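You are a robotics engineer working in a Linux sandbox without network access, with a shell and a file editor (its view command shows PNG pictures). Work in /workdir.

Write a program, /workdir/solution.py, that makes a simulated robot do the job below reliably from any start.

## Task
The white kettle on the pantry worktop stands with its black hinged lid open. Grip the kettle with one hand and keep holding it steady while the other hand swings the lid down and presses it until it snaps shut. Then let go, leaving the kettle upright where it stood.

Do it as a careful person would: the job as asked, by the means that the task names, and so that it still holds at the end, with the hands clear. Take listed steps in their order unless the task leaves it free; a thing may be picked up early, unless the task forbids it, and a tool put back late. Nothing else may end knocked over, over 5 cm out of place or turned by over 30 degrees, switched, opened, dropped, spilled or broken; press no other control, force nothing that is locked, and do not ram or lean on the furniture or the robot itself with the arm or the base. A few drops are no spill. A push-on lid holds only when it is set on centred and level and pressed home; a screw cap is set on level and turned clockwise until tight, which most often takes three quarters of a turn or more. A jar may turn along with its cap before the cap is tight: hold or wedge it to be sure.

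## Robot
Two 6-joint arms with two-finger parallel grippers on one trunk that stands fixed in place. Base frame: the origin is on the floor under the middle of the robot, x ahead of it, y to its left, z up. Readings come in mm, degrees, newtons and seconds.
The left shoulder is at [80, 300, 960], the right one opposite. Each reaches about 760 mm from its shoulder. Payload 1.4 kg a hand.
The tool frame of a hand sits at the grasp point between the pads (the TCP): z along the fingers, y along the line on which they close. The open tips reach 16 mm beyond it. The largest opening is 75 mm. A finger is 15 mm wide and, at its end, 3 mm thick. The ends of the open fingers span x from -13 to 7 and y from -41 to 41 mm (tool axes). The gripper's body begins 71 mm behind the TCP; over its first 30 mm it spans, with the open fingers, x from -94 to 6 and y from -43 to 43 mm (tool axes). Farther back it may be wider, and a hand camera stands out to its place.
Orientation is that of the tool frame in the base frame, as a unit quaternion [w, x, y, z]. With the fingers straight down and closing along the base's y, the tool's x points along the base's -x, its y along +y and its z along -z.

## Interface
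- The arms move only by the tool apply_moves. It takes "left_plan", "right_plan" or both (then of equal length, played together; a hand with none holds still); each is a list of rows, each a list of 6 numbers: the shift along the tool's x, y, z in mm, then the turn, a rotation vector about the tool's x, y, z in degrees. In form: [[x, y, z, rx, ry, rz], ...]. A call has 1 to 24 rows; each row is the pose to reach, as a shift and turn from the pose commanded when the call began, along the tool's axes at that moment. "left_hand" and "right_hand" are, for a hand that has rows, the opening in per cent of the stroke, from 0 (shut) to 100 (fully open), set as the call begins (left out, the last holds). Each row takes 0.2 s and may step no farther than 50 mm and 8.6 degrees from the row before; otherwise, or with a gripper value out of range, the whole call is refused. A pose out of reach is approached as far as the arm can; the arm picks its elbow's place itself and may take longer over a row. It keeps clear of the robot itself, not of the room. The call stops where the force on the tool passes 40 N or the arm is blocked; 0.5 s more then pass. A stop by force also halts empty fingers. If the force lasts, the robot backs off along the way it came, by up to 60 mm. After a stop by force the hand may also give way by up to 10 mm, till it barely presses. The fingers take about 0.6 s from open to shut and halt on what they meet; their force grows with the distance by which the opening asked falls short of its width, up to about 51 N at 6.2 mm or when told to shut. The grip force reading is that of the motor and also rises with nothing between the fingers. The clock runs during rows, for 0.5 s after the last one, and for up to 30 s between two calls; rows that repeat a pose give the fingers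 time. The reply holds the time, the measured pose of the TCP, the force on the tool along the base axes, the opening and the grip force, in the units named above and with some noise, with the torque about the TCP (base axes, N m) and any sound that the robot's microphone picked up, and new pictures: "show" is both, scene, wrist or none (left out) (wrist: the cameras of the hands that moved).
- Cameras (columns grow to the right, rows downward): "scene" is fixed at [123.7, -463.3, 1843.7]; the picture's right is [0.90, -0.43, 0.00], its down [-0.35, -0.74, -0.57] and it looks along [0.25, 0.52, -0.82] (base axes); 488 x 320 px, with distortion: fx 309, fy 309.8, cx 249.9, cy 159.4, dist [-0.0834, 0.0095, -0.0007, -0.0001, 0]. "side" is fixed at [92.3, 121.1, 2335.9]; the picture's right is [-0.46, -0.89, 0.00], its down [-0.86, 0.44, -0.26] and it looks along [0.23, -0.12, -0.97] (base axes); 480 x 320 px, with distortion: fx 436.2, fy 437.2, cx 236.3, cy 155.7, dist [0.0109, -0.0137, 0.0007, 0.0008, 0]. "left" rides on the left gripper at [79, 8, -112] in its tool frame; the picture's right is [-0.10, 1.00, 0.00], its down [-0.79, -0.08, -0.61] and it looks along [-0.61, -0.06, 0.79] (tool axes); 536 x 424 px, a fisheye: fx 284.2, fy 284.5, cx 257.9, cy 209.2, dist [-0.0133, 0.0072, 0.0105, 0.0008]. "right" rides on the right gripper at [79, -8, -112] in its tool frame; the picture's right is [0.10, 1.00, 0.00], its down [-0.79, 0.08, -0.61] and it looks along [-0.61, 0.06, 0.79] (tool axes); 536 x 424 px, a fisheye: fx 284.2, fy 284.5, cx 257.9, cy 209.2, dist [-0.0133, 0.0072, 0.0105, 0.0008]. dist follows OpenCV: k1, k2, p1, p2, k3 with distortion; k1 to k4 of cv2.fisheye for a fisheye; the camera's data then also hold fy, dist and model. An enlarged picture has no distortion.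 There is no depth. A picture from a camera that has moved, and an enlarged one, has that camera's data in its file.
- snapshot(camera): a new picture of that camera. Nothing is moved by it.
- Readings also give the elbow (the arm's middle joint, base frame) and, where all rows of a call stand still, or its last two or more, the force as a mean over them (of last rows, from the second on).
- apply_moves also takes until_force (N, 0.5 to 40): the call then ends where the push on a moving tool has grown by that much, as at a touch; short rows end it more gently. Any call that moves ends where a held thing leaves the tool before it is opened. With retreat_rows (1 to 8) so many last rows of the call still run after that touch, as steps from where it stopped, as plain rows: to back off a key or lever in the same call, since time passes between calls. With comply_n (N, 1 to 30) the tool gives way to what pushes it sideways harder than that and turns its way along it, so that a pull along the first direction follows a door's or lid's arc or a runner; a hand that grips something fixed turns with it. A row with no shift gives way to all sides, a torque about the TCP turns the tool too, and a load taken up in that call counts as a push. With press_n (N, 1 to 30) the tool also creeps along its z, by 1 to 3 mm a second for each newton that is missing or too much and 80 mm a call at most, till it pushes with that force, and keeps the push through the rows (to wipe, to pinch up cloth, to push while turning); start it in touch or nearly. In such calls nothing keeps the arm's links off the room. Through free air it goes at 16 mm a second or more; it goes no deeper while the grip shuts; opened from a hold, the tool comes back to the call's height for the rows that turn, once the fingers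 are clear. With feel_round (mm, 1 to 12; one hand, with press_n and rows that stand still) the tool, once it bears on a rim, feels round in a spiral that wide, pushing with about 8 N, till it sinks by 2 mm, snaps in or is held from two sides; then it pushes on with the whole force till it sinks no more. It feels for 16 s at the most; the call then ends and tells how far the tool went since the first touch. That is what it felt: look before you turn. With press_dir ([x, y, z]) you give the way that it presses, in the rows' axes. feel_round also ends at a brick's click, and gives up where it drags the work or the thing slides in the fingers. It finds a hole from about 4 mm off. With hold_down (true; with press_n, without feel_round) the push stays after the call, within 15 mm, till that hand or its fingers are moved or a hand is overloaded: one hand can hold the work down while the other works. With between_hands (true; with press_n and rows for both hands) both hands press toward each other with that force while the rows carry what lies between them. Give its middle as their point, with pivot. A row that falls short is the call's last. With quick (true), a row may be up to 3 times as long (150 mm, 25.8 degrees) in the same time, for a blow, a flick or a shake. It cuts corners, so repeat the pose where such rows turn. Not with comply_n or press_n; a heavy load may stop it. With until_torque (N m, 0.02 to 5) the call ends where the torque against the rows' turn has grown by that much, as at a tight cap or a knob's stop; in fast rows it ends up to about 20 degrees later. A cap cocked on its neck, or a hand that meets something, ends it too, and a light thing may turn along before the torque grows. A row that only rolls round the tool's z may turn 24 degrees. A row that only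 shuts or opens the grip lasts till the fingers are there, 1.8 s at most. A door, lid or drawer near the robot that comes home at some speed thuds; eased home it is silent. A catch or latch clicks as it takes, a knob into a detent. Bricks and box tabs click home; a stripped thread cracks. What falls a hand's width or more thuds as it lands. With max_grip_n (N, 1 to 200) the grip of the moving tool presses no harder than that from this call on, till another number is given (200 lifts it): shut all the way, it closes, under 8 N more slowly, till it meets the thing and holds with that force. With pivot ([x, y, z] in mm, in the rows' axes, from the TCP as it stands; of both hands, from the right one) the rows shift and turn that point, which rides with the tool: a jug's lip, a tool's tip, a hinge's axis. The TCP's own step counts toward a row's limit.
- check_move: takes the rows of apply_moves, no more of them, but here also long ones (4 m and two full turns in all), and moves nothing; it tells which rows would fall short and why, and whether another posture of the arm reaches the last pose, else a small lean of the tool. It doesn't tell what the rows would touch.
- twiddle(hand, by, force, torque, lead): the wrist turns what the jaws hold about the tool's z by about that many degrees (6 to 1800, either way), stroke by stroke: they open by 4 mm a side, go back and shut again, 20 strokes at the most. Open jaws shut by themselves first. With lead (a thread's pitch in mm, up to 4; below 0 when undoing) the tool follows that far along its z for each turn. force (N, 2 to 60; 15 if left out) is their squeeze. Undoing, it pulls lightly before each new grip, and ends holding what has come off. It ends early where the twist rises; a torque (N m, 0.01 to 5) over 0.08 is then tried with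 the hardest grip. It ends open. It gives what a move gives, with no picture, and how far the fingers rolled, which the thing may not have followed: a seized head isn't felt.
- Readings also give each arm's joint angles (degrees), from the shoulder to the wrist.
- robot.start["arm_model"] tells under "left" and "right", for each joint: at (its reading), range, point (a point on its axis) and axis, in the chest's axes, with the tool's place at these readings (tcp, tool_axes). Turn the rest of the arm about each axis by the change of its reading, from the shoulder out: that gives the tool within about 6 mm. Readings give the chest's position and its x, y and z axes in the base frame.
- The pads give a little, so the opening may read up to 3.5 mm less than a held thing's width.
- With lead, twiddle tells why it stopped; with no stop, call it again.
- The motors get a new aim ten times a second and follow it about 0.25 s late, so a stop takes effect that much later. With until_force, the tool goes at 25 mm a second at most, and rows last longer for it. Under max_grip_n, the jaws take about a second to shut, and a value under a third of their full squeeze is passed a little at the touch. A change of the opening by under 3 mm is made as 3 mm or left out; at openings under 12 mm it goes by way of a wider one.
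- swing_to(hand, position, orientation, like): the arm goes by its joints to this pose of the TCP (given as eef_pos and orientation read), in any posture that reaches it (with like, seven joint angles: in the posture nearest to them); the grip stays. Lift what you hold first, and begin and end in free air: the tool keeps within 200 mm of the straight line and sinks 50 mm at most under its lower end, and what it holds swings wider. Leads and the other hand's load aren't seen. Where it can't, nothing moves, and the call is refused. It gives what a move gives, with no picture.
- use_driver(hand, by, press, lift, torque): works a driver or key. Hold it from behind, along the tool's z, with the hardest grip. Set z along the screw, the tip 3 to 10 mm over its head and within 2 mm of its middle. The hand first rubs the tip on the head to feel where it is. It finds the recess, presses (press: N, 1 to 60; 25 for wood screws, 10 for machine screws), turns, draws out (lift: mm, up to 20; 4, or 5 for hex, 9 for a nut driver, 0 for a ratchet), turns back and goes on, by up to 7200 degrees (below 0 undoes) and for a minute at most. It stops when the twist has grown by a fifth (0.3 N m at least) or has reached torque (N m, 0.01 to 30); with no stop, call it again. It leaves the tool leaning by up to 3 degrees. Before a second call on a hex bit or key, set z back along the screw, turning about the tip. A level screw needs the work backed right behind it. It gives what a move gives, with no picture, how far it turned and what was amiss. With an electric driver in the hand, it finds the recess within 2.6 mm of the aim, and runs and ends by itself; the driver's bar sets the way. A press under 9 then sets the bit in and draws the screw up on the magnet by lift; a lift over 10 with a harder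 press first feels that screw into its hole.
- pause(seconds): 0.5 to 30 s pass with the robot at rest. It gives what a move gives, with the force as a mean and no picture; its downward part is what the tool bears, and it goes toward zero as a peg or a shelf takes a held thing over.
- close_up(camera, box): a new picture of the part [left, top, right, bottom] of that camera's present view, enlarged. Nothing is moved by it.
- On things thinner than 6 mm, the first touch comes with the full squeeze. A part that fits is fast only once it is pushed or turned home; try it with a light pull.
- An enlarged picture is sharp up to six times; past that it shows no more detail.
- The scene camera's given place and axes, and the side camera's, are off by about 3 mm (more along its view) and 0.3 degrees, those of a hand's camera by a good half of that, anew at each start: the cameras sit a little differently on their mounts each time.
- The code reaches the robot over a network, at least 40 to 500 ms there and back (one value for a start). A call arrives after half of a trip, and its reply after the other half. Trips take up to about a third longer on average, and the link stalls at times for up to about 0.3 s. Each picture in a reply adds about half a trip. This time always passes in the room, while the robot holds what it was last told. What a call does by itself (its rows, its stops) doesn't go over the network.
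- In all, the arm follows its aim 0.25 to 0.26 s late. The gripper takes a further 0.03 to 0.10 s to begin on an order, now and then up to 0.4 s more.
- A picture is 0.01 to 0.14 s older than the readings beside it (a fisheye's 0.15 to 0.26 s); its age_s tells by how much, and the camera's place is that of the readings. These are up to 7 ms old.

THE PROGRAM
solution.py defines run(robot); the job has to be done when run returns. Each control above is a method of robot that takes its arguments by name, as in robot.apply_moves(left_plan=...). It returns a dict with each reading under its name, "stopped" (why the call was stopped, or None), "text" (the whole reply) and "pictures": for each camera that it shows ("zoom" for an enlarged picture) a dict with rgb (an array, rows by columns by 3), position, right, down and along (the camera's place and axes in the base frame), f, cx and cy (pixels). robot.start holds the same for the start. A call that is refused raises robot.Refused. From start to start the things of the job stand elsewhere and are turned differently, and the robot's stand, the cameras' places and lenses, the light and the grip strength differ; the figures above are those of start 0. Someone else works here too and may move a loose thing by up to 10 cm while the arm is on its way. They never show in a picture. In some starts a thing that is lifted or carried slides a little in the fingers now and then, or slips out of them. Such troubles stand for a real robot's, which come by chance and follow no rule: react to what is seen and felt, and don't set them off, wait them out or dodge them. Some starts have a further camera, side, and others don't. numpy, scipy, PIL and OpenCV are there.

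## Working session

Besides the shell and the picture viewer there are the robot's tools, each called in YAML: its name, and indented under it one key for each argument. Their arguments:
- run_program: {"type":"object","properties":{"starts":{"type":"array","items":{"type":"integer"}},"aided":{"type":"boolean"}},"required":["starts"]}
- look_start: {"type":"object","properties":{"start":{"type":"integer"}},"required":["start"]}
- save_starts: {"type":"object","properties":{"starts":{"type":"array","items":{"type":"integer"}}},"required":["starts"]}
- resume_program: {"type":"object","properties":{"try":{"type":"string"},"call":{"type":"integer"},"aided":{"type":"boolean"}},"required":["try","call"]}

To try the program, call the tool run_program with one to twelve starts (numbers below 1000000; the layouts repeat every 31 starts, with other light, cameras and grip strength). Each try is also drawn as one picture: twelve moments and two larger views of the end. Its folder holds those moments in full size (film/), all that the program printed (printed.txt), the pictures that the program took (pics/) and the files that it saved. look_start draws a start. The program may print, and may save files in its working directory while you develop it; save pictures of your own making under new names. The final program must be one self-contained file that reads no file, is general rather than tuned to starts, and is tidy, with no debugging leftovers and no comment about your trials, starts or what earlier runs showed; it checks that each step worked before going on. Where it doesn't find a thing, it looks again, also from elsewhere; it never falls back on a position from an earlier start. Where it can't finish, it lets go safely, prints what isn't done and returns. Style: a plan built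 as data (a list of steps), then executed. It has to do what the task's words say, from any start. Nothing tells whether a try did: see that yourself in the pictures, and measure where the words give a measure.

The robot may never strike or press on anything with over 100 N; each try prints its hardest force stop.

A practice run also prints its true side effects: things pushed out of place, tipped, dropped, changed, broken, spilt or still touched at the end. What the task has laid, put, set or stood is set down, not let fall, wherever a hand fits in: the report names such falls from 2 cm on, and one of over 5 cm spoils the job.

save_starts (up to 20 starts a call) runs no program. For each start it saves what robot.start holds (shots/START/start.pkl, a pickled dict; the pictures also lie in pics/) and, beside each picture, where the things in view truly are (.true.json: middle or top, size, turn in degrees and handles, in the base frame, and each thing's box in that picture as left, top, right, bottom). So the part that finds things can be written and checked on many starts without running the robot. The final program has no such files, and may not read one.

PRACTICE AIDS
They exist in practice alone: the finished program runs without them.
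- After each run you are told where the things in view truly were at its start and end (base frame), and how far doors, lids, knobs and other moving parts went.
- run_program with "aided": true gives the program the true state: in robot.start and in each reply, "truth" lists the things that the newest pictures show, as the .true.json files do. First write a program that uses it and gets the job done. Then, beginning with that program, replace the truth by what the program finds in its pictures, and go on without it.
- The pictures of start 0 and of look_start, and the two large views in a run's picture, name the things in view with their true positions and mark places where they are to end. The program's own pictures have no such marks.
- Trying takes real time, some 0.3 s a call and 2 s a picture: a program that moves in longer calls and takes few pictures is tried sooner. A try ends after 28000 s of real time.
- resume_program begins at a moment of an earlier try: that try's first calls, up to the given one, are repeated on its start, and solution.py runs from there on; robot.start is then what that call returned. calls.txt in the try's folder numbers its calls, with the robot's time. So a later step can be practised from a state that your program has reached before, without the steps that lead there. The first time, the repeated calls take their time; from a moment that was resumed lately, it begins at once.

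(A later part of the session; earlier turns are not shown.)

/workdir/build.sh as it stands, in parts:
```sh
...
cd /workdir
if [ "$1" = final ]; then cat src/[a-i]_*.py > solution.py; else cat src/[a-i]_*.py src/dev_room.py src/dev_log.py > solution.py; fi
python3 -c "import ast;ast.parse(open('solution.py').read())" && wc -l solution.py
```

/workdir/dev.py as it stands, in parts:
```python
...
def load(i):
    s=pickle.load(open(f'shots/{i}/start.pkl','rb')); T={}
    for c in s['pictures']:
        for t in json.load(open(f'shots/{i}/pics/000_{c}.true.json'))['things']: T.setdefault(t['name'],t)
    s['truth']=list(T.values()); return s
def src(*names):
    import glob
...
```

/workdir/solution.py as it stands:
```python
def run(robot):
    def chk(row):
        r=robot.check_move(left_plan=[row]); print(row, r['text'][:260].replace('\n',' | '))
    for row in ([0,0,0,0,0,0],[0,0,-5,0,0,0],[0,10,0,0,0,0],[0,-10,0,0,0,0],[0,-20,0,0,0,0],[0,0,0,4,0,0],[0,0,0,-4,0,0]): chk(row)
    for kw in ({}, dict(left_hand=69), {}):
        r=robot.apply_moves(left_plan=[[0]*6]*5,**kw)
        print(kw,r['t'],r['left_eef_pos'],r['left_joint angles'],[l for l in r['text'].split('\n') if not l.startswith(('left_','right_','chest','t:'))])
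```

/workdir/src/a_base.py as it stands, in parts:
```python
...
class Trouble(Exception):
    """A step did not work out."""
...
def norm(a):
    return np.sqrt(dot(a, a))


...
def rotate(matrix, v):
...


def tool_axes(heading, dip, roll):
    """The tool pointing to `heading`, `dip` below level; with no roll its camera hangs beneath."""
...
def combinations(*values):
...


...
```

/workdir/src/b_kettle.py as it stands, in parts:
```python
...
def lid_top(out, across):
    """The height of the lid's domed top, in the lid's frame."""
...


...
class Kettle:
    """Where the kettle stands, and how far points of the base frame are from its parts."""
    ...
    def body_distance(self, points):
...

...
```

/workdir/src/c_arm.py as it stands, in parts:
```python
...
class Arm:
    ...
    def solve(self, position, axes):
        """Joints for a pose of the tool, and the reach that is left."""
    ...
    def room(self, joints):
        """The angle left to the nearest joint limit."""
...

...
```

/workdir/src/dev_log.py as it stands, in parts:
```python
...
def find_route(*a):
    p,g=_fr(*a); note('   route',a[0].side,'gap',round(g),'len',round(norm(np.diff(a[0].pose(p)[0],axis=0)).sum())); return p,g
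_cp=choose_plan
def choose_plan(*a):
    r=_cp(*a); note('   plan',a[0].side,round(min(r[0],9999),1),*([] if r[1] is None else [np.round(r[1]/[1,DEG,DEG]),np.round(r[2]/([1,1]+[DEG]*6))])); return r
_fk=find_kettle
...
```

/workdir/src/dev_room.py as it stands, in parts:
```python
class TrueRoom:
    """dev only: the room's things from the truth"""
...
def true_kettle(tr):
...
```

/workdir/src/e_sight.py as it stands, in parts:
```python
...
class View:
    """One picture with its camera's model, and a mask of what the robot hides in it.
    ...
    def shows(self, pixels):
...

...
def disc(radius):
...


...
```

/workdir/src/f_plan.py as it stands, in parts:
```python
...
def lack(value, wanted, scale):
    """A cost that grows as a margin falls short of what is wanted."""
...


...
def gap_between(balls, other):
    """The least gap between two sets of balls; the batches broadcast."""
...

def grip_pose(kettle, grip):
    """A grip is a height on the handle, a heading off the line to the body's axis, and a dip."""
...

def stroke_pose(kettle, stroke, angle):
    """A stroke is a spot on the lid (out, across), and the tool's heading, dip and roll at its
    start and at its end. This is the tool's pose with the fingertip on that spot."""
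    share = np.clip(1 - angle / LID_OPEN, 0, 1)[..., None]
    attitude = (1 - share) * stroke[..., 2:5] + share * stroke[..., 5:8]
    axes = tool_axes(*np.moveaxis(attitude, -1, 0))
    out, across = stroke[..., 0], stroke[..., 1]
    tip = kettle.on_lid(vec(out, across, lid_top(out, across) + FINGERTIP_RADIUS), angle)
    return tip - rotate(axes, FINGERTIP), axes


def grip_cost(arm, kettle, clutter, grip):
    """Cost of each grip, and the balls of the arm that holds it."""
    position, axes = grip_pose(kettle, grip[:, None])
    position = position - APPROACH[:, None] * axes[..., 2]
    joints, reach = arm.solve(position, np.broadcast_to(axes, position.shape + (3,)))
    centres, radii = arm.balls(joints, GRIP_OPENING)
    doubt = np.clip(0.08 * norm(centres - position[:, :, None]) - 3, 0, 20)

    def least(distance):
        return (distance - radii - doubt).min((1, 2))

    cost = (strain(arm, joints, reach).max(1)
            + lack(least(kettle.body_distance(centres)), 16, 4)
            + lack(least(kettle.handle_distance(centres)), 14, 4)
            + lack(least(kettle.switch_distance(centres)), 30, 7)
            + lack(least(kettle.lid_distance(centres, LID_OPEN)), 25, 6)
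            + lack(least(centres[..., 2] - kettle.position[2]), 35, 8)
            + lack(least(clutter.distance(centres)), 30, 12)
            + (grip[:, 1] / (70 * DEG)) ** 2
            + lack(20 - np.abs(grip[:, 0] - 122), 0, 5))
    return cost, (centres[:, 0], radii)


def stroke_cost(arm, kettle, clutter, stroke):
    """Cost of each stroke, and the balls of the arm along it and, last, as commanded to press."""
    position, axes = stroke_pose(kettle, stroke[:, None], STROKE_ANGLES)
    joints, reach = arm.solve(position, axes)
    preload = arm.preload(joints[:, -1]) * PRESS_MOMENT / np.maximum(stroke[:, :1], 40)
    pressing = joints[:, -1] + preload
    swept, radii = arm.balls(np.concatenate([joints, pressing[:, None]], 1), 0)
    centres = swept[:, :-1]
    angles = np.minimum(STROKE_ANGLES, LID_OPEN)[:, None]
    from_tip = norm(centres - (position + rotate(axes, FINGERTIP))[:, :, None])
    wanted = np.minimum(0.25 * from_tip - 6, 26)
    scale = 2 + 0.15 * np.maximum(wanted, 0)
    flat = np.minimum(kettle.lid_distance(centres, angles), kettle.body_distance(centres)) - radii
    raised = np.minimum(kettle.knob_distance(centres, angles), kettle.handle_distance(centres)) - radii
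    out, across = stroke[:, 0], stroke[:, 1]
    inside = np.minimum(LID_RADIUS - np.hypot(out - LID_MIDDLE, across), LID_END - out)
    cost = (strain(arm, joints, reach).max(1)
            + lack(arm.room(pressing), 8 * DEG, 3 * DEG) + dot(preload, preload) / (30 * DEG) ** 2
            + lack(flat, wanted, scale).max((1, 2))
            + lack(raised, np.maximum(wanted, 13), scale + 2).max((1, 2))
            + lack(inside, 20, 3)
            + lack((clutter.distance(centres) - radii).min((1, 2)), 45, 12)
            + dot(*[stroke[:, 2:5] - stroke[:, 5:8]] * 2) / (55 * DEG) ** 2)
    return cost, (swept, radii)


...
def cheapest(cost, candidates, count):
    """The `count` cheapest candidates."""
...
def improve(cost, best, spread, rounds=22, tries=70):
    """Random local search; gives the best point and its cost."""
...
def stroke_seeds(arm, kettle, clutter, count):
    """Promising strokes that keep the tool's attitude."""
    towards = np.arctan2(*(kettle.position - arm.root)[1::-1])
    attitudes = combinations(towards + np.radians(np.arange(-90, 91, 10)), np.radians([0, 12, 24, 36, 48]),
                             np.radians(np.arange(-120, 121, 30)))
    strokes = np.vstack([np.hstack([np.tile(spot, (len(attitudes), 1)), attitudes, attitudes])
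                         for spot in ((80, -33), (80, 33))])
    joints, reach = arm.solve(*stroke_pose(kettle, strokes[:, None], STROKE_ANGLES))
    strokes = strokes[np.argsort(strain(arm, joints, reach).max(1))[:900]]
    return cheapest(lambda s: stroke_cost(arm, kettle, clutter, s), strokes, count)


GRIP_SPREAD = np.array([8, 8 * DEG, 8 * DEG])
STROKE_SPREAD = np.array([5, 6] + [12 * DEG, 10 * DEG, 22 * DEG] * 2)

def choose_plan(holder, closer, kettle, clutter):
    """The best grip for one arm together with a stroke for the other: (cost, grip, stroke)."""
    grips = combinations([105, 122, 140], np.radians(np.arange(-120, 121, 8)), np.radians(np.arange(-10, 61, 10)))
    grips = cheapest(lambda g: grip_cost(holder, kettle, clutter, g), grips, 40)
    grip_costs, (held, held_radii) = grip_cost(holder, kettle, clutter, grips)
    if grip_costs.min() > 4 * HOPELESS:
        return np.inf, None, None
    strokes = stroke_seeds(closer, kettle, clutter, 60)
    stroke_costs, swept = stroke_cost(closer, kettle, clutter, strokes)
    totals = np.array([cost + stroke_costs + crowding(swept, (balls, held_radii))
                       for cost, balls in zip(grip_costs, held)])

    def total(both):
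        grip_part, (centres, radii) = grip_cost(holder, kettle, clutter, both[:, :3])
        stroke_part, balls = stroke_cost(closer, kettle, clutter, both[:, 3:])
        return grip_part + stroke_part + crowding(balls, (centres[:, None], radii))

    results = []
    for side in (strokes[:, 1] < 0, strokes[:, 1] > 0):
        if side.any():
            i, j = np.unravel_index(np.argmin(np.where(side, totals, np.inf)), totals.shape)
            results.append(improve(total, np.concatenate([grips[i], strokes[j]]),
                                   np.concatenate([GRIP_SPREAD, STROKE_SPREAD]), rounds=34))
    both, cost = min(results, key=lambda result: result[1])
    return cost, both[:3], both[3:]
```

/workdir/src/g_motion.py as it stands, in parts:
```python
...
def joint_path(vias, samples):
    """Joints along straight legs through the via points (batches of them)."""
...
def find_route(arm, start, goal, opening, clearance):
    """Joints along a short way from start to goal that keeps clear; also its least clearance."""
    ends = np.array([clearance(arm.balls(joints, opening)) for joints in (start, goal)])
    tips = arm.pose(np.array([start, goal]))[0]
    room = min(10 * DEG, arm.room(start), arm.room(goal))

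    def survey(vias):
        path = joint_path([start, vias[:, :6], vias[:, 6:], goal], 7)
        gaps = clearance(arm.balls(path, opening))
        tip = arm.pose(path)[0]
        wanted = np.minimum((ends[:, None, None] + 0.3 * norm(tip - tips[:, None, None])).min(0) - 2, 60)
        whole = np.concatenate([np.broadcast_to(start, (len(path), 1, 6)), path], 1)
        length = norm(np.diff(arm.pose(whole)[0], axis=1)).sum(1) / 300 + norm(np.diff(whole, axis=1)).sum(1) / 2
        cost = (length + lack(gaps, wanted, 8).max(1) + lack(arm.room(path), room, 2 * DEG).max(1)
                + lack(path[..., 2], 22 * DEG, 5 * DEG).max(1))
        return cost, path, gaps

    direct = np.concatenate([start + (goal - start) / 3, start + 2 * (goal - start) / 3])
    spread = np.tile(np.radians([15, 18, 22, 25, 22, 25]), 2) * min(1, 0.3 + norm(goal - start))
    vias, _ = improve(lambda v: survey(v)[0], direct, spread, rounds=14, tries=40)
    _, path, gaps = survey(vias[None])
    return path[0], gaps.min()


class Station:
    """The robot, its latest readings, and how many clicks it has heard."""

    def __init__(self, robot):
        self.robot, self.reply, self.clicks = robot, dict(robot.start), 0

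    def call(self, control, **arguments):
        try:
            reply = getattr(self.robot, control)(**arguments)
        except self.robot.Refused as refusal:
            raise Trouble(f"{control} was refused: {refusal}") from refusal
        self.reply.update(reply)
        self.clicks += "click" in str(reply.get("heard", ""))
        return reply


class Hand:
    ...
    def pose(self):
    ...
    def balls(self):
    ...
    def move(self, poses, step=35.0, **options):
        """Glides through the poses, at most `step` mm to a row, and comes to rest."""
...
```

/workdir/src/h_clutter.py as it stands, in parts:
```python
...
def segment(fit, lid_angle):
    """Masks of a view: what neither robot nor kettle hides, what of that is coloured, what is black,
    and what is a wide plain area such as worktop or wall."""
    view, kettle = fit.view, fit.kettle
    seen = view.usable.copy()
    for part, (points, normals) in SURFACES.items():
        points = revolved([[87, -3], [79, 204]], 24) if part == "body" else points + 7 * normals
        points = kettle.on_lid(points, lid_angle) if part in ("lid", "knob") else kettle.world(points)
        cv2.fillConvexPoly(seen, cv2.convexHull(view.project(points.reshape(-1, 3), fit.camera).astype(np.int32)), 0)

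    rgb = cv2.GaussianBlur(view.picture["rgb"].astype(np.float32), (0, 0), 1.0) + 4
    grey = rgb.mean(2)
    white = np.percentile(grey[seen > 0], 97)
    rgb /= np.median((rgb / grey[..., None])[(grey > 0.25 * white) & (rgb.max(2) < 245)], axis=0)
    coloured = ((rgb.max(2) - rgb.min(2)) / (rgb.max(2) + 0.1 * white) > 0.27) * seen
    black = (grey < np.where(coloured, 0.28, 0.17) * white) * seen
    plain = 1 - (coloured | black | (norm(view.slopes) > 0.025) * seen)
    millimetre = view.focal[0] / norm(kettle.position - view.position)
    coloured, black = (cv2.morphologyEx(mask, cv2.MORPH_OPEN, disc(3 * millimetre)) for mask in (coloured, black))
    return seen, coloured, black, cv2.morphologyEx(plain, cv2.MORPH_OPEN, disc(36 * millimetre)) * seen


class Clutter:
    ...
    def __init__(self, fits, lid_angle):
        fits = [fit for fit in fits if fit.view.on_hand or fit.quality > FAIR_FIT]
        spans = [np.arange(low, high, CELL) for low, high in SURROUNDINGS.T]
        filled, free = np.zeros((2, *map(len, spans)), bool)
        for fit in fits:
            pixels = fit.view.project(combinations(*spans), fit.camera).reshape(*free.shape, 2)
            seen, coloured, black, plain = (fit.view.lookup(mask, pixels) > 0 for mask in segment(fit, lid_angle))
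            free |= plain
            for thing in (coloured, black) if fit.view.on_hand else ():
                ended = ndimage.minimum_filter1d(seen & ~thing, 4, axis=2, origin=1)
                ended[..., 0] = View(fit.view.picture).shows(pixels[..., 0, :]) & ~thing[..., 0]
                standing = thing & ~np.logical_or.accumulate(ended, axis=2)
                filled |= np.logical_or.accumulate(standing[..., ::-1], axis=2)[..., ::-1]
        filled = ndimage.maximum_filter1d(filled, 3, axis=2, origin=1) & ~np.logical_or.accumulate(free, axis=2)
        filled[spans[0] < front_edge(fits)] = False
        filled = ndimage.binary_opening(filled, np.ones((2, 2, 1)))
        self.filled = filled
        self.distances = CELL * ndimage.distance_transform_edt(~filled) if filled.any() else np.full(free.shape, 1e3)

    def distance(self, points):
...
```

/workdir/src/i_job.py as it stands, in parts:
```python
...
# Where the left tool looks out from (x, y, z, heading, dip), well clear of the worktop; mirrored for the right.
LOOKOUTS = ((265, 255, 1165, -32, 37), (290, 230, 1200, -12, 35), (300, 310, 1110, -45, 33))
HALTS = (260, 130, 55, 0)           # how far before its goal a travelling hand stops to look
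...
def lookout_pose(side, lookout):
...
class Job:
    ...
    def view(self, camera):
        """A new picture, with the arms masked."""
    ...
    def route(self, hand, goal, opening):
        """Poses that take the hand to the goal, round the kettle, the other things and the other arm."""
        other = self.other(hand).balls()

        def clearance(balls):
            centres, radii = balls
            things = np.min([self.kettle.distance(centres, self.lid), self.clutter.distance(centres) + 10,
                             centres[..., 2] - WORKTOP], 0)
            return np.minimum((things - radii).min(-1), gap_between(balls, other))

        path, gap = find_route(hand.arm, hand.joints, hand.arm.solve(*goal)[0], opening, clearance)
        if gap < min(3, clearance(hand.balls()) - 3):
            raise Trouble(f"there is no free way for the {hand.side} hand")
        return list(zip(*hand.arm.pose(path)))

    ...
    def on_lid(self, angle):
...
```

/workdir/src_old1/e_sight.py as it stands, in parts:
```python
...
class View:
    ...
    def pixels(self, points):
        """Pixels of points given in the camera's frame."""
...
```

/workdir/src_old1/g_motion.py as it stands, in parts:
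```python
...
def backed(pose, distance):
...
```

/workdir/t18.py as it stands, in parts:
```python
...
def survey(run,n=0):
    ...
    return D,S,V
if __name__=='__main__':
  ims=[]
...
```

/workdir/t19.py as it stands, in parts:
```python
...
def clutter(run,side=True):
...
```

View /workdir/pics/a.png

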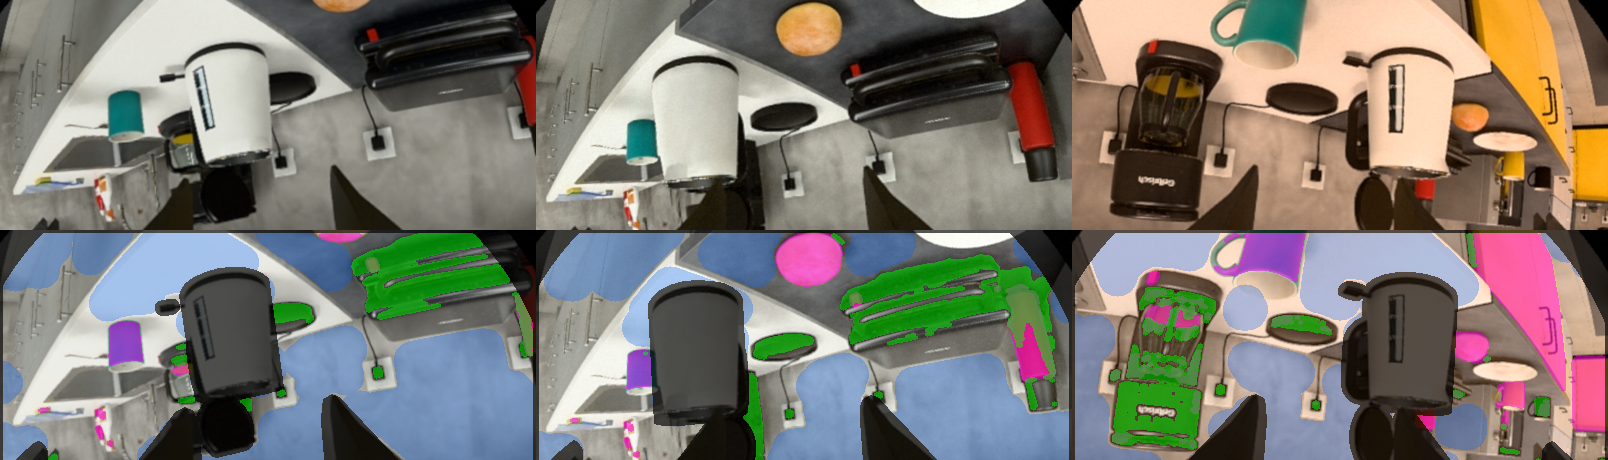

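```bash
cd /workdir && export OMP_NUM_THREADS=1 OPENBLAS_NUM_THREADS=1 && python3 - <<'EOF'
p='src/h_clutter.py'; s=open(p).read()
s=s.replace('''    coloured, black = (cv2.morphologyEx(mask, cv2.MORPH_OPEN, disc(3 * millimetre)) for mask in (coloured, black))
    return seen, coloured, black, cv2.morphologyEx(plain, cv2.MORPH_OPEN, disc(36 * millimetre)) * seen
''','''    coloured, black, plain = (cv2.morphologyEx(mask, cv2.MORPH_OPEN, disc(radius * millimetre))
                              for mask, radius in ((coloured, 3), (black, 2), (plain, 36)))
    return seen, coloured, cv2.morphologyEx(black, cv2.MORPH_CLOSE, disc(16 * millimetre)), plain * seen
''')
s=s.replace('''            for thing in (coloured, black) if fit.view.on_hand else ():
                ended = ndimage.minimum_filter1d(seen & ~thing, 4, axis=2, origin=1)
                ended[..., 0] = View(fit.view.picture).shows(pixels[..., 0, :]) & ~thing[..., 0]
''','''            feet = np.diff(View(fit.view.picture).shows(pixels), axis=2, prepend=False)
            for thing in (coloured, black) if fit.view.on_hand else ():
                ended = feet & ~thing | ndimage.minimum_filter1d(seen & ~thing, 4, axis=2, origin=1)
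''')
s=s.replace("np.where(coloured, 0.28, 0.17)","np.where(coloured, 0.28, 0.18)")
open(p,'w').write(s)
EOF
python3 t19.py n 0 8 17 28 6 21 1 2 12 24 5 15; cat > t16.py <<'EOF'
from dev import *
exec(src('a_','b_','c_','d_','e_','f_','dev_room'))
s=load(0); arm=Arm('left',s); out=[]
for x,y,z,h,d in combinations(range(200,281,15),range(200,300,15),range(1100,1181,10),(-30,-33),range(38,54,2)):
    p,R=np.array([x,y,z],float),tool_axes(h*DEG,d*DEG,0); q,re=arm.solve(p,R)
    cam=p+R@[79,8,-112]; near=cam[0]+(cam[2]-910)/np.tan((d-37.5+42)*DEG)*np.cos(h*DEG)
    if arm.room(q)>13*DEG and cam[2]>1150: out.append((near,x,y,z,h,d,arm.room(q)/DEG,*cam,*(q/DEG)))
np.set_printoptions(linewidth=200,suppress=True); print(np.round(sorted(out)[:400:50]))
EOF
python3 t16.py
```

```text
[[ 247.  200.  200. 1120.  -33.   48.   13.   92.  280. 1150.  -38.  129.   89.   89.    3.   -3.]
 [ 286.  215.  200. 1130.  -30.   44.   17.  102.  275. 1151.  -35.  130.   89.   85.    4.   -4.]
 [ 300.  230.  230. 1130.  -33.   44.   15.  121.  310. 1151.  -13.  129.   88.   86.  -15.   15.]
 [ 308.  245.  215. 1130.  -30.   46.   17.  132.  289. 1156.  -21.  124.   86.   84.   -6.    7.]
 [ 315.  260.  200. 1130.  -30.   48.   18.  148.  274. 1160.  -25.  119.   83.   84.   -4.    4.]
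 [ 321.  260.  215. 1140.  -30.   48.   15.  148.  289. 1170.  -19.  119.   80.   87.   -7.    8.]
 [ 327.  230.  215. 1150.  -30.   42.   16.  116.  290. 1166.  -23.  128.   84.   86.   -5.    5.]
 [ 331.  260.  230. 1130.  -30.   44.   19.  147.  305. 1151.  -12.  124.   87.   82.  -13.   13.]]
```

View /workdir/pics/a.png

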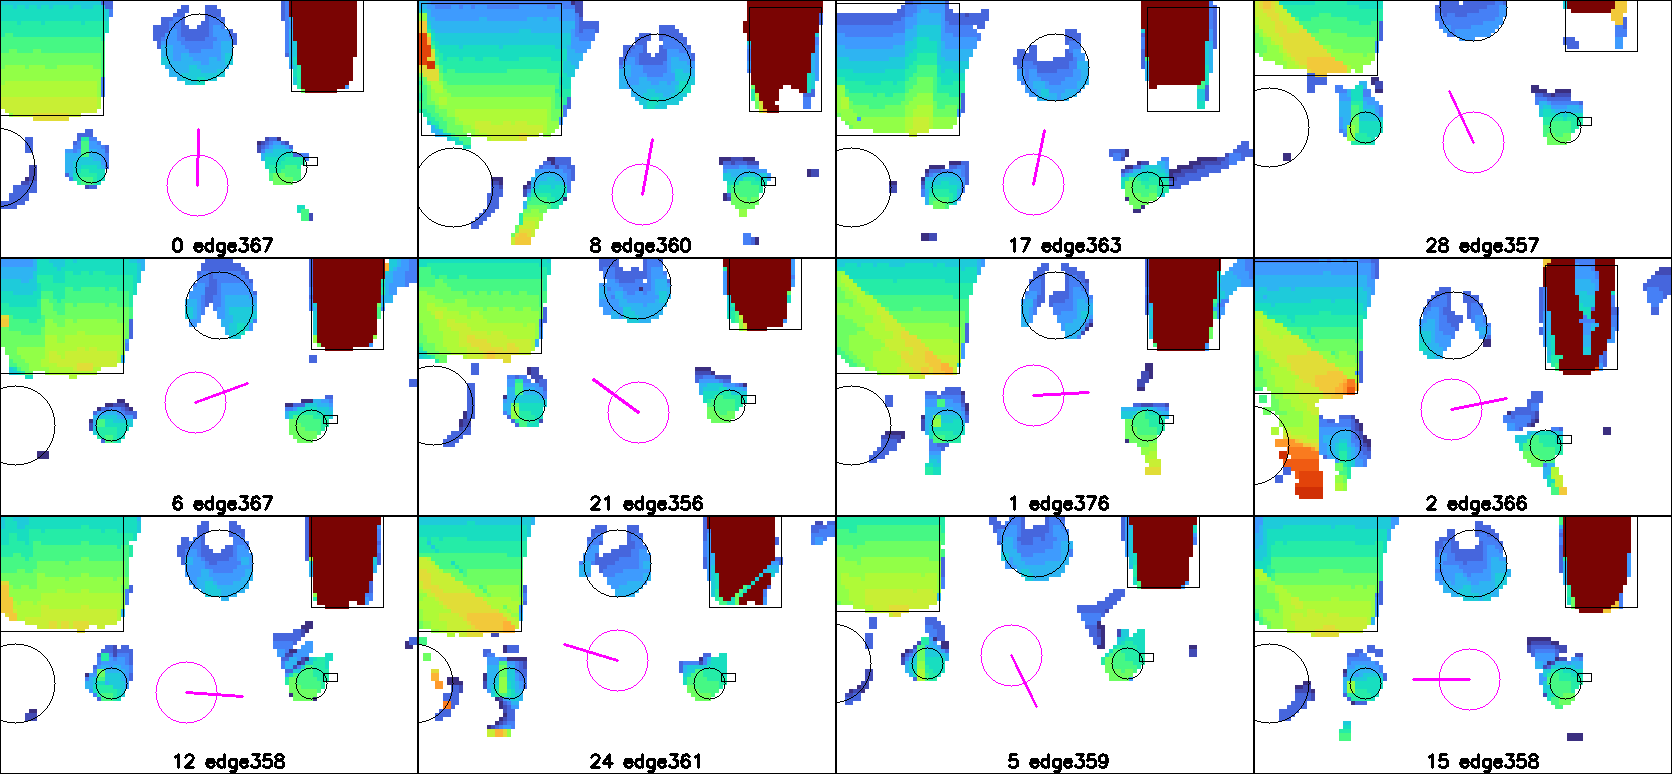

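```bash
cd /workdir && export OMP_NUM_THREADS=1 OPENBLAS_NUM_THREADS=1 && python3 - <<'EOF'
p='src/g_motion.py'; s=open(p).read()
a=s.index('    direct = np.concatenate'); b=s.index('class Station')
s=s[:a]+'''    direct = np.concatenate([start + (goal - start) / 3, start + 2 * (goal - start) / 3])
    spread = np.tile(np.radians([15, 18, 22, 25, 22, 25]), 2) * min(1, 0.3 + norm(goal - start))
    seeds = cheapest(survey, direct + spread * np.random.default_rng(0).normal(size=(250, 12)), 3)
    results = []
    for seed in (direct, *seeds):
        vias, _ = improve(lambda v: survey(v)[0], seed, spread, rounds=14, tries=40)
        results.append([part[0] for part in survey(vias[None])])
        if results[-1][-1] < 1:
            break
    _, path, gaps, _ = min(results, key=lambda result: result[0])
    return path, gaps.min()


'''+s[b:]
s=s.replace('''        cost = (length + lack(gaps, wanted, 8).max(1) + lack(arm.room(path), room, 2 * DEG).max(1)
                + lack(path[..., 2], 22 * DEG, 5 * DEG).max(1))
        return cost, path, gaps
''','''        risk = (lack(gaps, wanted, 3 + 0.1 * np.abs(wanted)).max(1) + lack(arm.room(path), room, 2 * DEG).max(1)
                + lack(path[..., 2], 22 * DEG, 5 * DEG).max(1))
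        return length + risk, path, gaps, risk
''')
open(p,'w').write(s)
p='src/i_job.py'; s=open(p).read()
s=s.replace("LOOKOUTS = ((265, 255, 1165, -32, 37),","LOOKOUTS = ((245, 235, 1135, -31, 45),")
open(p,'w').write(s)
EOF
cat > t21.py <<'EOF'
from t19 import *
import t19,t18
exec(src('g_','i_'),vars(t18))
from t18 import *
def test(i,mode,move=None):
    s=load(i); room=TrueRoom(s['truth']); k=true_kettle(s['truth']); A={x:Arm(x,s) for x in SIDES}
    if mode!='t' and glob.glob(f'runs/0[1-9]*_start{i}/notes.txt'):
        run=sorted(glob.glob(f'runs/0[1-9]*_start{i}/notes.txt'))[-1].split('/')[1]; _,k,C,_,_=clutter(run,mode=='s')
    else: C=room
    if move is not None: k=Kettle(k.position+[*move[:2],0],k.yaw+move[2]*DEG)
    t=time.process_time()
    res=sorted([(*choose_plan(A[h],A[c],k,C),h,c) for h,c in (SIDES,SIDES[::-1])],key=lambda r:r[0]); cost,g,st,h,c=res[0]
    out=f'{i} y{k.yaw/DEG:.0f} {h[0]} c{cost:.0f}/{min(res[1][0],999):.0f}'
    if g is None: return out
    H,Cl=A[h],A[c]; home={x:A[x].solve(*lookout_pose(x,LOOKOUTS[0]))[0] for x in SIDES}
    G=grip_pose(k,g); qg=H.solve(*G)[0]; held=H.balls(qg,23); B,r=H.balls(qg,GRIP_OPENING)
    out+=f' g{np.round(g/[1,DEG,DEG]).astype(int)} room{(room.distance(B)-r).min():.0f} body{(k.body_distance(B)-r).min():.0f} {time.process_time()-t:.0f}s'
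    def route(arm,a,b,op,other,lid):
        def parts(balls,C):
            c,r=balls
            return [(k.distance(c,lid)-r).min(-1),(np.minimum(C.distance(c)+10*(C is not room),c[...,2]-WORKTOP)-r).min(-1),gap_between(balls,other)]
        t=time.process_time(); path,gap=find_route(arm,a,b,op,lambda balls:np.min(parts(balls,C),0))
        fine=joint_path([a,*path],3); tip=arm.pose(fine)[0]; P=np.array(parts(arm.balls(fine,op),room)); far=np.minimum(norm(tip-tip[-1]),norm(tip-tip[0]))>70
        return f' | {P[0].min():.0f}/{P[0][far].min() if far.any() else 0:.0f} r{P[1].min():.0f} a{P[2].min():.0f} l{norm(np.diff(tip,axis=0)).sum():.0f} {time.process_time()-t:.0f}s'
    out+=route(H,home[h],H.solve(*backed(G,APPROACH[-1]))[0],GRIP_OPENING,Cl.balls(home[c],75),LID_OPEN)
    out+=route(Cl,home[c],Cl.solve(*stroke_pose(k,st,np.array(BEHIND_LID)))[0],0,held,LID_OPEN)
    p,R=stroke_pose(k,st,np.array(0.))
    out+=route(Cl,Cl.solve(p+25*UP,R)[0],home[c],0,held,0.)
    return out.replace('  ',' ').replace('[ ','[')
if __name__=='__main__':
    for i in sys.argv[2:]: print(test(int(i),sys.argv[1]),flush=True)
EOF
(python3 t21.py n 0 8 17 28 6 21 1 2 12 24 5 15 4 10 3 7 > a.txt &  python3 t21.py n 9 11 13 14 16 18 19 20 22 23 25 26 27 29 30 > b.txt; wait); cat a.txt b.txt
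```

```text
0 y-0 l c22/22 g[101 92 11] room78 body13 3s | 26/49 r27 a348 l444 1s | 18/43 r76 a97 l385 1s | 24/58 r75 a126 l287 1s
8 y-11 r c11/35 g[100 -82 16] room75 body20 3s | 26/46 r21 a346 l394 1s | 13/42 r76 a93 l397 1s | 25/57 r75 a128 l290 1s
17 y-12 r c9/45 g[117 -80 10] room75 body21 3s | 26/47 r32 a319 l415 1s | 13/41 r75 a92 l400 1s | 23/54 r75 a133 l254 1s
28 y25 l c40/999 g[140 83 -3] room62 body21 3s | 26/41 r8 a349 l471 1s | -11/27 r74 a99 l486 1s | 23/50 r75 a143 l347 1s
6 y-70 r c6/37 g[138 -34 17] room27 body25 3s | 26/78 r7 a338 l380 1s | 13/40 r73 a52 l464 1s | 24/55 r75 a135 l335 1s
21 y54 l c16/100 g[138 45 10] room10 body22 3s | 18/41 r9 a334 l394 1s | 7/35 r69 a46 l458 1s | 24/46 r75 a118 l340 1s
1 y-87 r c4/19 g[113 -69 14] room48 body19 3s | 26/88 r48 a320 l331 1s | 11/40 r76 a47 l427 1s | 27/64 r75 a121 l342 1s
2 y-79 r c1/30 g[135 -26 13] room32 body27 3s | 27/69 r13 a347 l337 1s | 20/41 r73 a50 l441 1s | 21/51 r75 a98 l333 1s
12 y-94 r c1/23 g[115 -24 19] room51 body27 3s | 26/84 r56 a327 l252 1s | 19/42 r75 a52 l360 1s | 20/53 r75 a76 l255 1s
24 y73 l c14/46 g[140 76  1] room27 body22 3s | 27/75 r17 a346 l327 1s | 7/36 r72 a41 l487 1s | 23/50 r75 a63 l376 1s
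5 y-154 r c1/1 g[135 -3 19] room171 body38 4s | 26/74 r75 a174 l307 1s | 16/65 r76 a57 l280 1s | 21/42 r75 a105 l344 1s
15 y90 l c2/14 g[109 53 19] room46 body19 3s | 25/82 r58 a332 l270 1s | 19/41 r75 a50 l407 1s | 22/55 r75 a107 l299 1s
4 y174 l c1/1 g[120 -2 15] room177 body38 4s | 27/76 r58 a181 l302 1s | 19/72 r76 a75 l339 1s | 23/42 r65 a91 l428 1s
10 y-133 r c1/2 g[127  0 23] room97 body40 4s | 26/80 r75 a337 l252 1s | 13/45 r75 a67 l397 1s | 25/57 r75 a152 l398 1s
3 y-133 r c1/1 g[138  0 18] room112 body40 5s | 27/85 r75 a285 l210 1s | 12/42 r76 a65 l306 2s | 25/57 r75 a154 l299 1s
7 y79 l c1/46 g[130 13 29] room39 body34 4s | 24/67 r63 a322 l270 1s | 18/43 r75 a51 l385 1s | 21/52 r75 a105 l253 1s
9 y-119 r c1/4 g[120 -3 19] room66 body38 6s | 26/69 r65 a340 l160 1s | 20/48 r74 a71 l409 1s | 22/62 r75 a74 l311 1s
11 y-109 r c1/11 g[106 -18 20] room39 body30 4s | 26/79 r39 a335 l253 1s | 20/42 r75 a50 l407 1s | 21/52 r75 a77 l320 1s
13 y98 l c1/19 g[125  0 31] room39 body40 4s | 24/65 r64 a326 l307 1s | 20/50 r76 a52 l370 1s | 23/52 r75 a82 l290 1s
14 y172 r c1/1 g[138  2 25] room194 body39 5s | 25/69 r75 a57 l333 1s | 18/72 r75 a51 l303 1s | 23/50 r72 a60 l401 1s
16 y166 l c1/1 g[132 -1 18] room153 body39 6s | 27/72 r75 a154 l296 1s | 19/66 r75 a67 l272 1s | 23/44 r75 a98 l346 1s
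18 y-113 r c1/22 g[121  0 19] room41 body39 4s | 26/75 r56 a340 l315 1s | 20/51 r76 a57 l418 1s | 22/56 r75 a69 l375 1s
19 y-165 l c1/1 g[112 -14 22] room104 body31 5s | 26/72 r71 a31 l434 1s | 19/83 r75 a54 l373 1s | 27/66 r74 a58 l441 1s
20 y85 l c1/16 g[137 20 25] room35 body30 4s | 25/68 r55 a334 l333 1s | 19/45 r76 a49 l423 1s | 23/61 r75 a119 l322 1s
22 y149 l c1/1 g[137  0 17] room179 body40 5s | 27/78 r75 a206 l247 1s | 17/49 r75 a67 l260 1s | 25/50 r75 a135 l295 1s
23 y179 r c1/1 g[132 -1 27] room178 body40 5s | 25/67 r75 a31 l364 1s | 19/68 r75 a51 l280 1s | 22/54 r75 a59 l368 1s
25 y-175 r c1/1 g[140  0  9] room173 body40 5s | 27/77 r59 a74 l365 1s | 19/81 r76 a46 l274 1s | 22/42 r74 a68 l376 1s
26 y108 l c1/9 g[119 -2 39] room52 body40 4s | 23/64 r76 a338 l285 1s | 19/47 r76 a50 l427 1s | 24/60 r75 a84 l361 1s
27 y-159 r c1/1 g[125  0 16] room162 body39 5s | 27/82 r66 a262 l209 1s | 18/48 r76 a78 l325 1s | 24/52 r75 a151 l373 1s
29 y161 l c1/1 g[138 -2 17] room151 body39 5s | 27/70 r64 a264 l161 1s | 15/46 r76 a68 l319 1s | 25/54 r75 a155 l348 1s
30 y-132 r c1/2 g[136  1 18] room81 body39 5s | 27/86 r75 a324 l199 1s | 13/43 r75 a67 l342 1s | 25/56 r75 a156 l325 1s
```

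```bash
cd /workdir && export OMP_NUM_THREADS=1 OPENBLAS_NUM_THREADS=1 && python3 - <<'EOF'
p='src/f_plan.py'; s=open(p).read()
a=s.index('def stroke_pose'); b=s.index('def grip_cost')
s=s[:a]+'''def stroke_pose(kettle, stroke, angle):
    """A stroke is a spot on the lid (out, across) and the tool's heading, dip and roll, first for the
    open lid and then for the shut one. This is the tool's pose with the fingertip on that spot."""
    share = np.clip(1 - angle / LID_OPEN, 0, 1)[..., None]
    out, across, *attitude = np.moveaxis((1 - share) * stroke[..., :5] + share * stroke[..., 5:], -1, 0)
    axes = tool_axes(*attitude)
    tip = kettle.on_lid(vec(out, across, lid_top(out, across) + FINGERTIP_RADIUS), angle)
    return tip - rotate(axes, FINGERTIP), axes


'''+s[b:]
s=s.replace("np.maximum(stroke[:, :1], 40)","np.maximum(stroke[:, 5:6], 40)")
s=s.replace("    out, across = stroke[:, 0], stroke[:, 1]\n","    out, across = stroke[:, [0, 5]], stroke[:, [1, 6]]\n")
s=s.replace("            + lack(inside, 20, 3)\n","            + lack(inside, [15, 20], 2.5).sum(1) + lack(out, 55, 5).sum(1)\n")
s=s.replace("            + dot(*[stroke[:, 2:5] - stroke[:, 5:8]] * 2) / (55 * DEG) ** 2)","            + norm((stroke[:, :5] - stroke[:, 5:]) / [40, 40, 1, 1, 1]) ** 2)")
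s=s.replace('''    strokes = np.vstack([np.hstack([np.tile(spot, (len(attitudes), 1)), attitudes, attitudes])
                         for spot in ((80, -33), (80, 33))])
''','''    strokes = np.array([[65, side * 41, *attitude, 80, side * 33, *attitude] for side in (-1, 1) for attitude in attitudes])
''')
s=s.replace("STROKE_SPREAD = np.array([5, 6] + [12 * DEG, 10 * DEG, 22 * DEG] * 2)","STROKE_SPREAD = np.array([6, 6, 12 * DEG, 10 * DEG, 22 * DEG] * 2)")
s=s.replace("rounds=34","rounds=40")
s=s.replace("lack(least(clutter.distance(centres)), 30, 12)","lack(least(clutter.distance(centres)), 28, 9)")
open(p,'w').write(s)

p='src/g_motion.py'; s=open(p).read()
s=s.replace('''    """Joints along a short way from start to goal that keeps clear; also its least clearance."""
    ends = np.array([clearance(arm.balls(joints, opening)) for joints in (start, goal)])
''','''    """Joints along a short way from start to goal, and how much nearer to anything it comes than is safe.

    `clearance` gives the gaps between the arm's balls and each kind of obstacle. The farther from its
    two ends, the more clearance the way is to keep.
    """
    ends = clearance(arm.balls(np.array([start, goal]), opening))
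''')
s=s.replace('''        wanted = np.minimum((ends[:, None, None] + 0.3 * norm(tip - tips[:, None, None])).min(0) - 2, 60)
''','''        wanted = np.minimum((ends + 0.3 * norm(tip[..., None, :] - tips)[..., None]).min(-2) - 2, 55)
''')
s=s.replace("lack(gaps, wanted, 3 + 0.1 * np.abs(wanted)).max(1) + lack(arm.room(path), room, 2 * DEG).max(1)\n                + lack(path[..., 2], 22 * DEG, 5 * DEG).max(1))",
 "lack(gaps, wanted, 3 + 0.1 * np.abs(wanted)).max(1).sum(-1)\n                + lack(arm.room(path), room, 2 * DEG).max(1) + lack(path[..., 2], 22 * DEG, 5 * DEG).max(1))")
s=s.replace("    return path, gaps.min()\n","    return path, (np.minimum(ends.min(0) - 3, 5) - gaps).max()\n")
open(p,'w').write(s)

p='src/i_job.py'; s=open(p).read()
a=s.index('            things = np.min([self.kettle'); b=s.index('        return list(zip(*hand.arm.pose(path)))')
s=s[:a]+'''            things = np.minimum(self.clutter.distance(centres), centres[..., 2] - WORKTOP)
            return vec((self.kettle.distance(centres, self.lid) - radii).min(-1), (things - radii).min(-1),
                       gap_between(balls, other))

        path, intrusion = find_route(hand.arm, hand.joints, hand.arm.solve(*goal)[0], opening, clearance)
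        if intrusion > 0:
            raise Trouble(f"there is no free way for the {hand.side} hand")
'''+s[b:]
open(p,'w').write(s)
p='src/dev_log.py'; s=open(p).read()
s=s.replace("np.round(r[2]/([1,1]+[DEG]*6))","np.round(r[2]/([1,1,DEG,DEG,DEG]*2))").replace("'gap',round(g)","'intr',round(g)")
open(p,'w').write(s)
p='t21.py'; s=open(p).read()
s=s.replace("+10*(C is not room)","").replace("lambda balls:np.min(parts(balls,C),0)","lambda balls:vec(*parts(balls,C))")
s=s.replace(" {time.process_time()-t:.0f}s'\n    def","'\n    out+=f'/{(C.distance(B)-r).min():.0f} s{np.round(st/([1,1,DEG,DEG,DEG]*2)).astype(int)}'\n    def").replace("l{norm(np.diff(tip,axis=0)).sum():.0f} {time.process_time()-t:.0f}s'","'+'!'*int(gap>0)")
s=s.replace(" room{(room.distance(B)-r).min():.0f} body{(k.body_distance(B)-r).min():.0f}"," body{(k.body_distance(B)-r).min():.0f} room{(room.distance(B)-r).min():.0f}").replace("return out.replace('  ',' ')","return ' '.join(out.split())")
open(p,'w').write(s)
EOF
(python3 t21.py n 0 8 17 28 6 21 > a.txt &  python3 t21.py n 1 2 12 24 5 15 > b.txt; wait); cat a.txt b.txt
```

```text
0 y-0 l c22/24 g[101 91 11] body13 room78/80 s[83 35 70 -3 55 84 31 76 -1 59] | 26/44 r27 a349 | 15/41 r76 a100 | 22/50 r75 a129
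8 y-11 r c11/38 g[100 -82 16] body20 room75/47 s[79 -37 -76 9 -90 84 -31 -78 3 -90] | 26/50 r26 a348 | 14/42 r75 a96 | 23/59 r75 a132
17 y-12 r c9/46 g[116 -79 10] body21 room75/44 s[73 -39 -73 8 -77 77 -32 -72 3 -77] | 26/48 r32 a344 | 12/36 r76 a92 | 21/48 r75 a129
28 y25 l c36/999 g[140 85 -4] body20 room63/38 s[55 43 61 -10 90 76 32 76 -2 77] | 27/50 r13 a349 | -2/30 r57 a93 | 21/47 r74 a135
6 y-70 r c7/37 g[142 -33 17] body25 room28/25 s[86 36 -1 -2 52 82 33 8 -1 54] | 26/72 r10 a336 | 15/43 r72 a49 | 22/50 r75 a108
21 y54 l c18/96 g[141 82 -2] body21 room32/37 s[83 -39 -10 0 15 82 -33 -12 -2 -6] | 27/60 r19 a329 | 8/38 r75 a45 | 22/54 r75 a113
1 y-87 r c4/20 g[113 -70 14] body19 room48/32 s[80 40 -19 12 12 84 32 -13 31 13] | 26/76 r48 a313 | 12/48 r76 a48 | 24/57 r75 a123
2 y-79 r c1/37 g[135 -27 16] body27 room29/35 s[85 32 -1 1 57 85 31 8 2 61] | 26/75 r23 a346 | 19/42 r75 a51 | 22/47 r75 a95
12 y-94 r c1/25 g[116 -23 19] body28 room48/36 s[84 32 -2 16 89 85 31 6 12 91] | 26/82 r53 a326 | 19/47 r75 a50 | 20/50 r75 a71
24 y73 l c13/45 g[116 80 10] body21 room28/33 s[76 -40 10 3 9 81 -33 14 24 7] | 26/64 r29 a337 | 6/39 r75 a42 | 24/59 r75 a116
5 y-154 r c1/1 g[135 1 18] body40 room167/150 s[85 33 -62 14 -32 84 31 -64 15 -34] | 27/74 r76 a189 | 18/63 r76 a63 | 23/41 r75 a108
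15 y90 l c1/14 g[112 52 17] body19 room43/42 s[78 -34 7 13 -37 83 -32 -10 13 -41] | 26/82 r56 a316 | 20/48 r76 a49 | 23/53 r75 a98
```

```bash
cd /workdir && cat build.sh && wc -l src/* && ls runs | tail -20
```

```text
#!/bin/bash
cd /workdir
if [ "$1" = final ]; then cat src/[a-i]_*.py > solution.py; else cat src/[a-i]_*.py src/dev_room.py src/dev_log.py > solution.py; fi
python3 -c "import ast;ast.parse(open('solution.py').read())" && wc -l solution.py
  124 src/a_base.py
   78 src/b_kettle.py
  112 src/c_arm.py
  113 src/d_shape.py
   55 src/dev_exp1.py
   41 src/dev_exp2.py
   57 src/dev_exp3.py
   30 src/dev_exp4.py
   73 src/dev_log.py
   24 src/dev_room.py
   23 src/dev_vis.py
  271 src/e_sight.py
  160 src/f_plan.py
  164 src/g_motion.py
   73 src/h_clutter.py
  262 src/i_job.py
 1660 total
011_start0
011_start12
011_start20
011_start5
012_start4
013_start10
013_start4
014_start0
014_start1
014_start12
014_start15
014_start17
014_start2
014_start21
014_start24
014_start28
014_start5
014_start6
014_start8
015_start28
```

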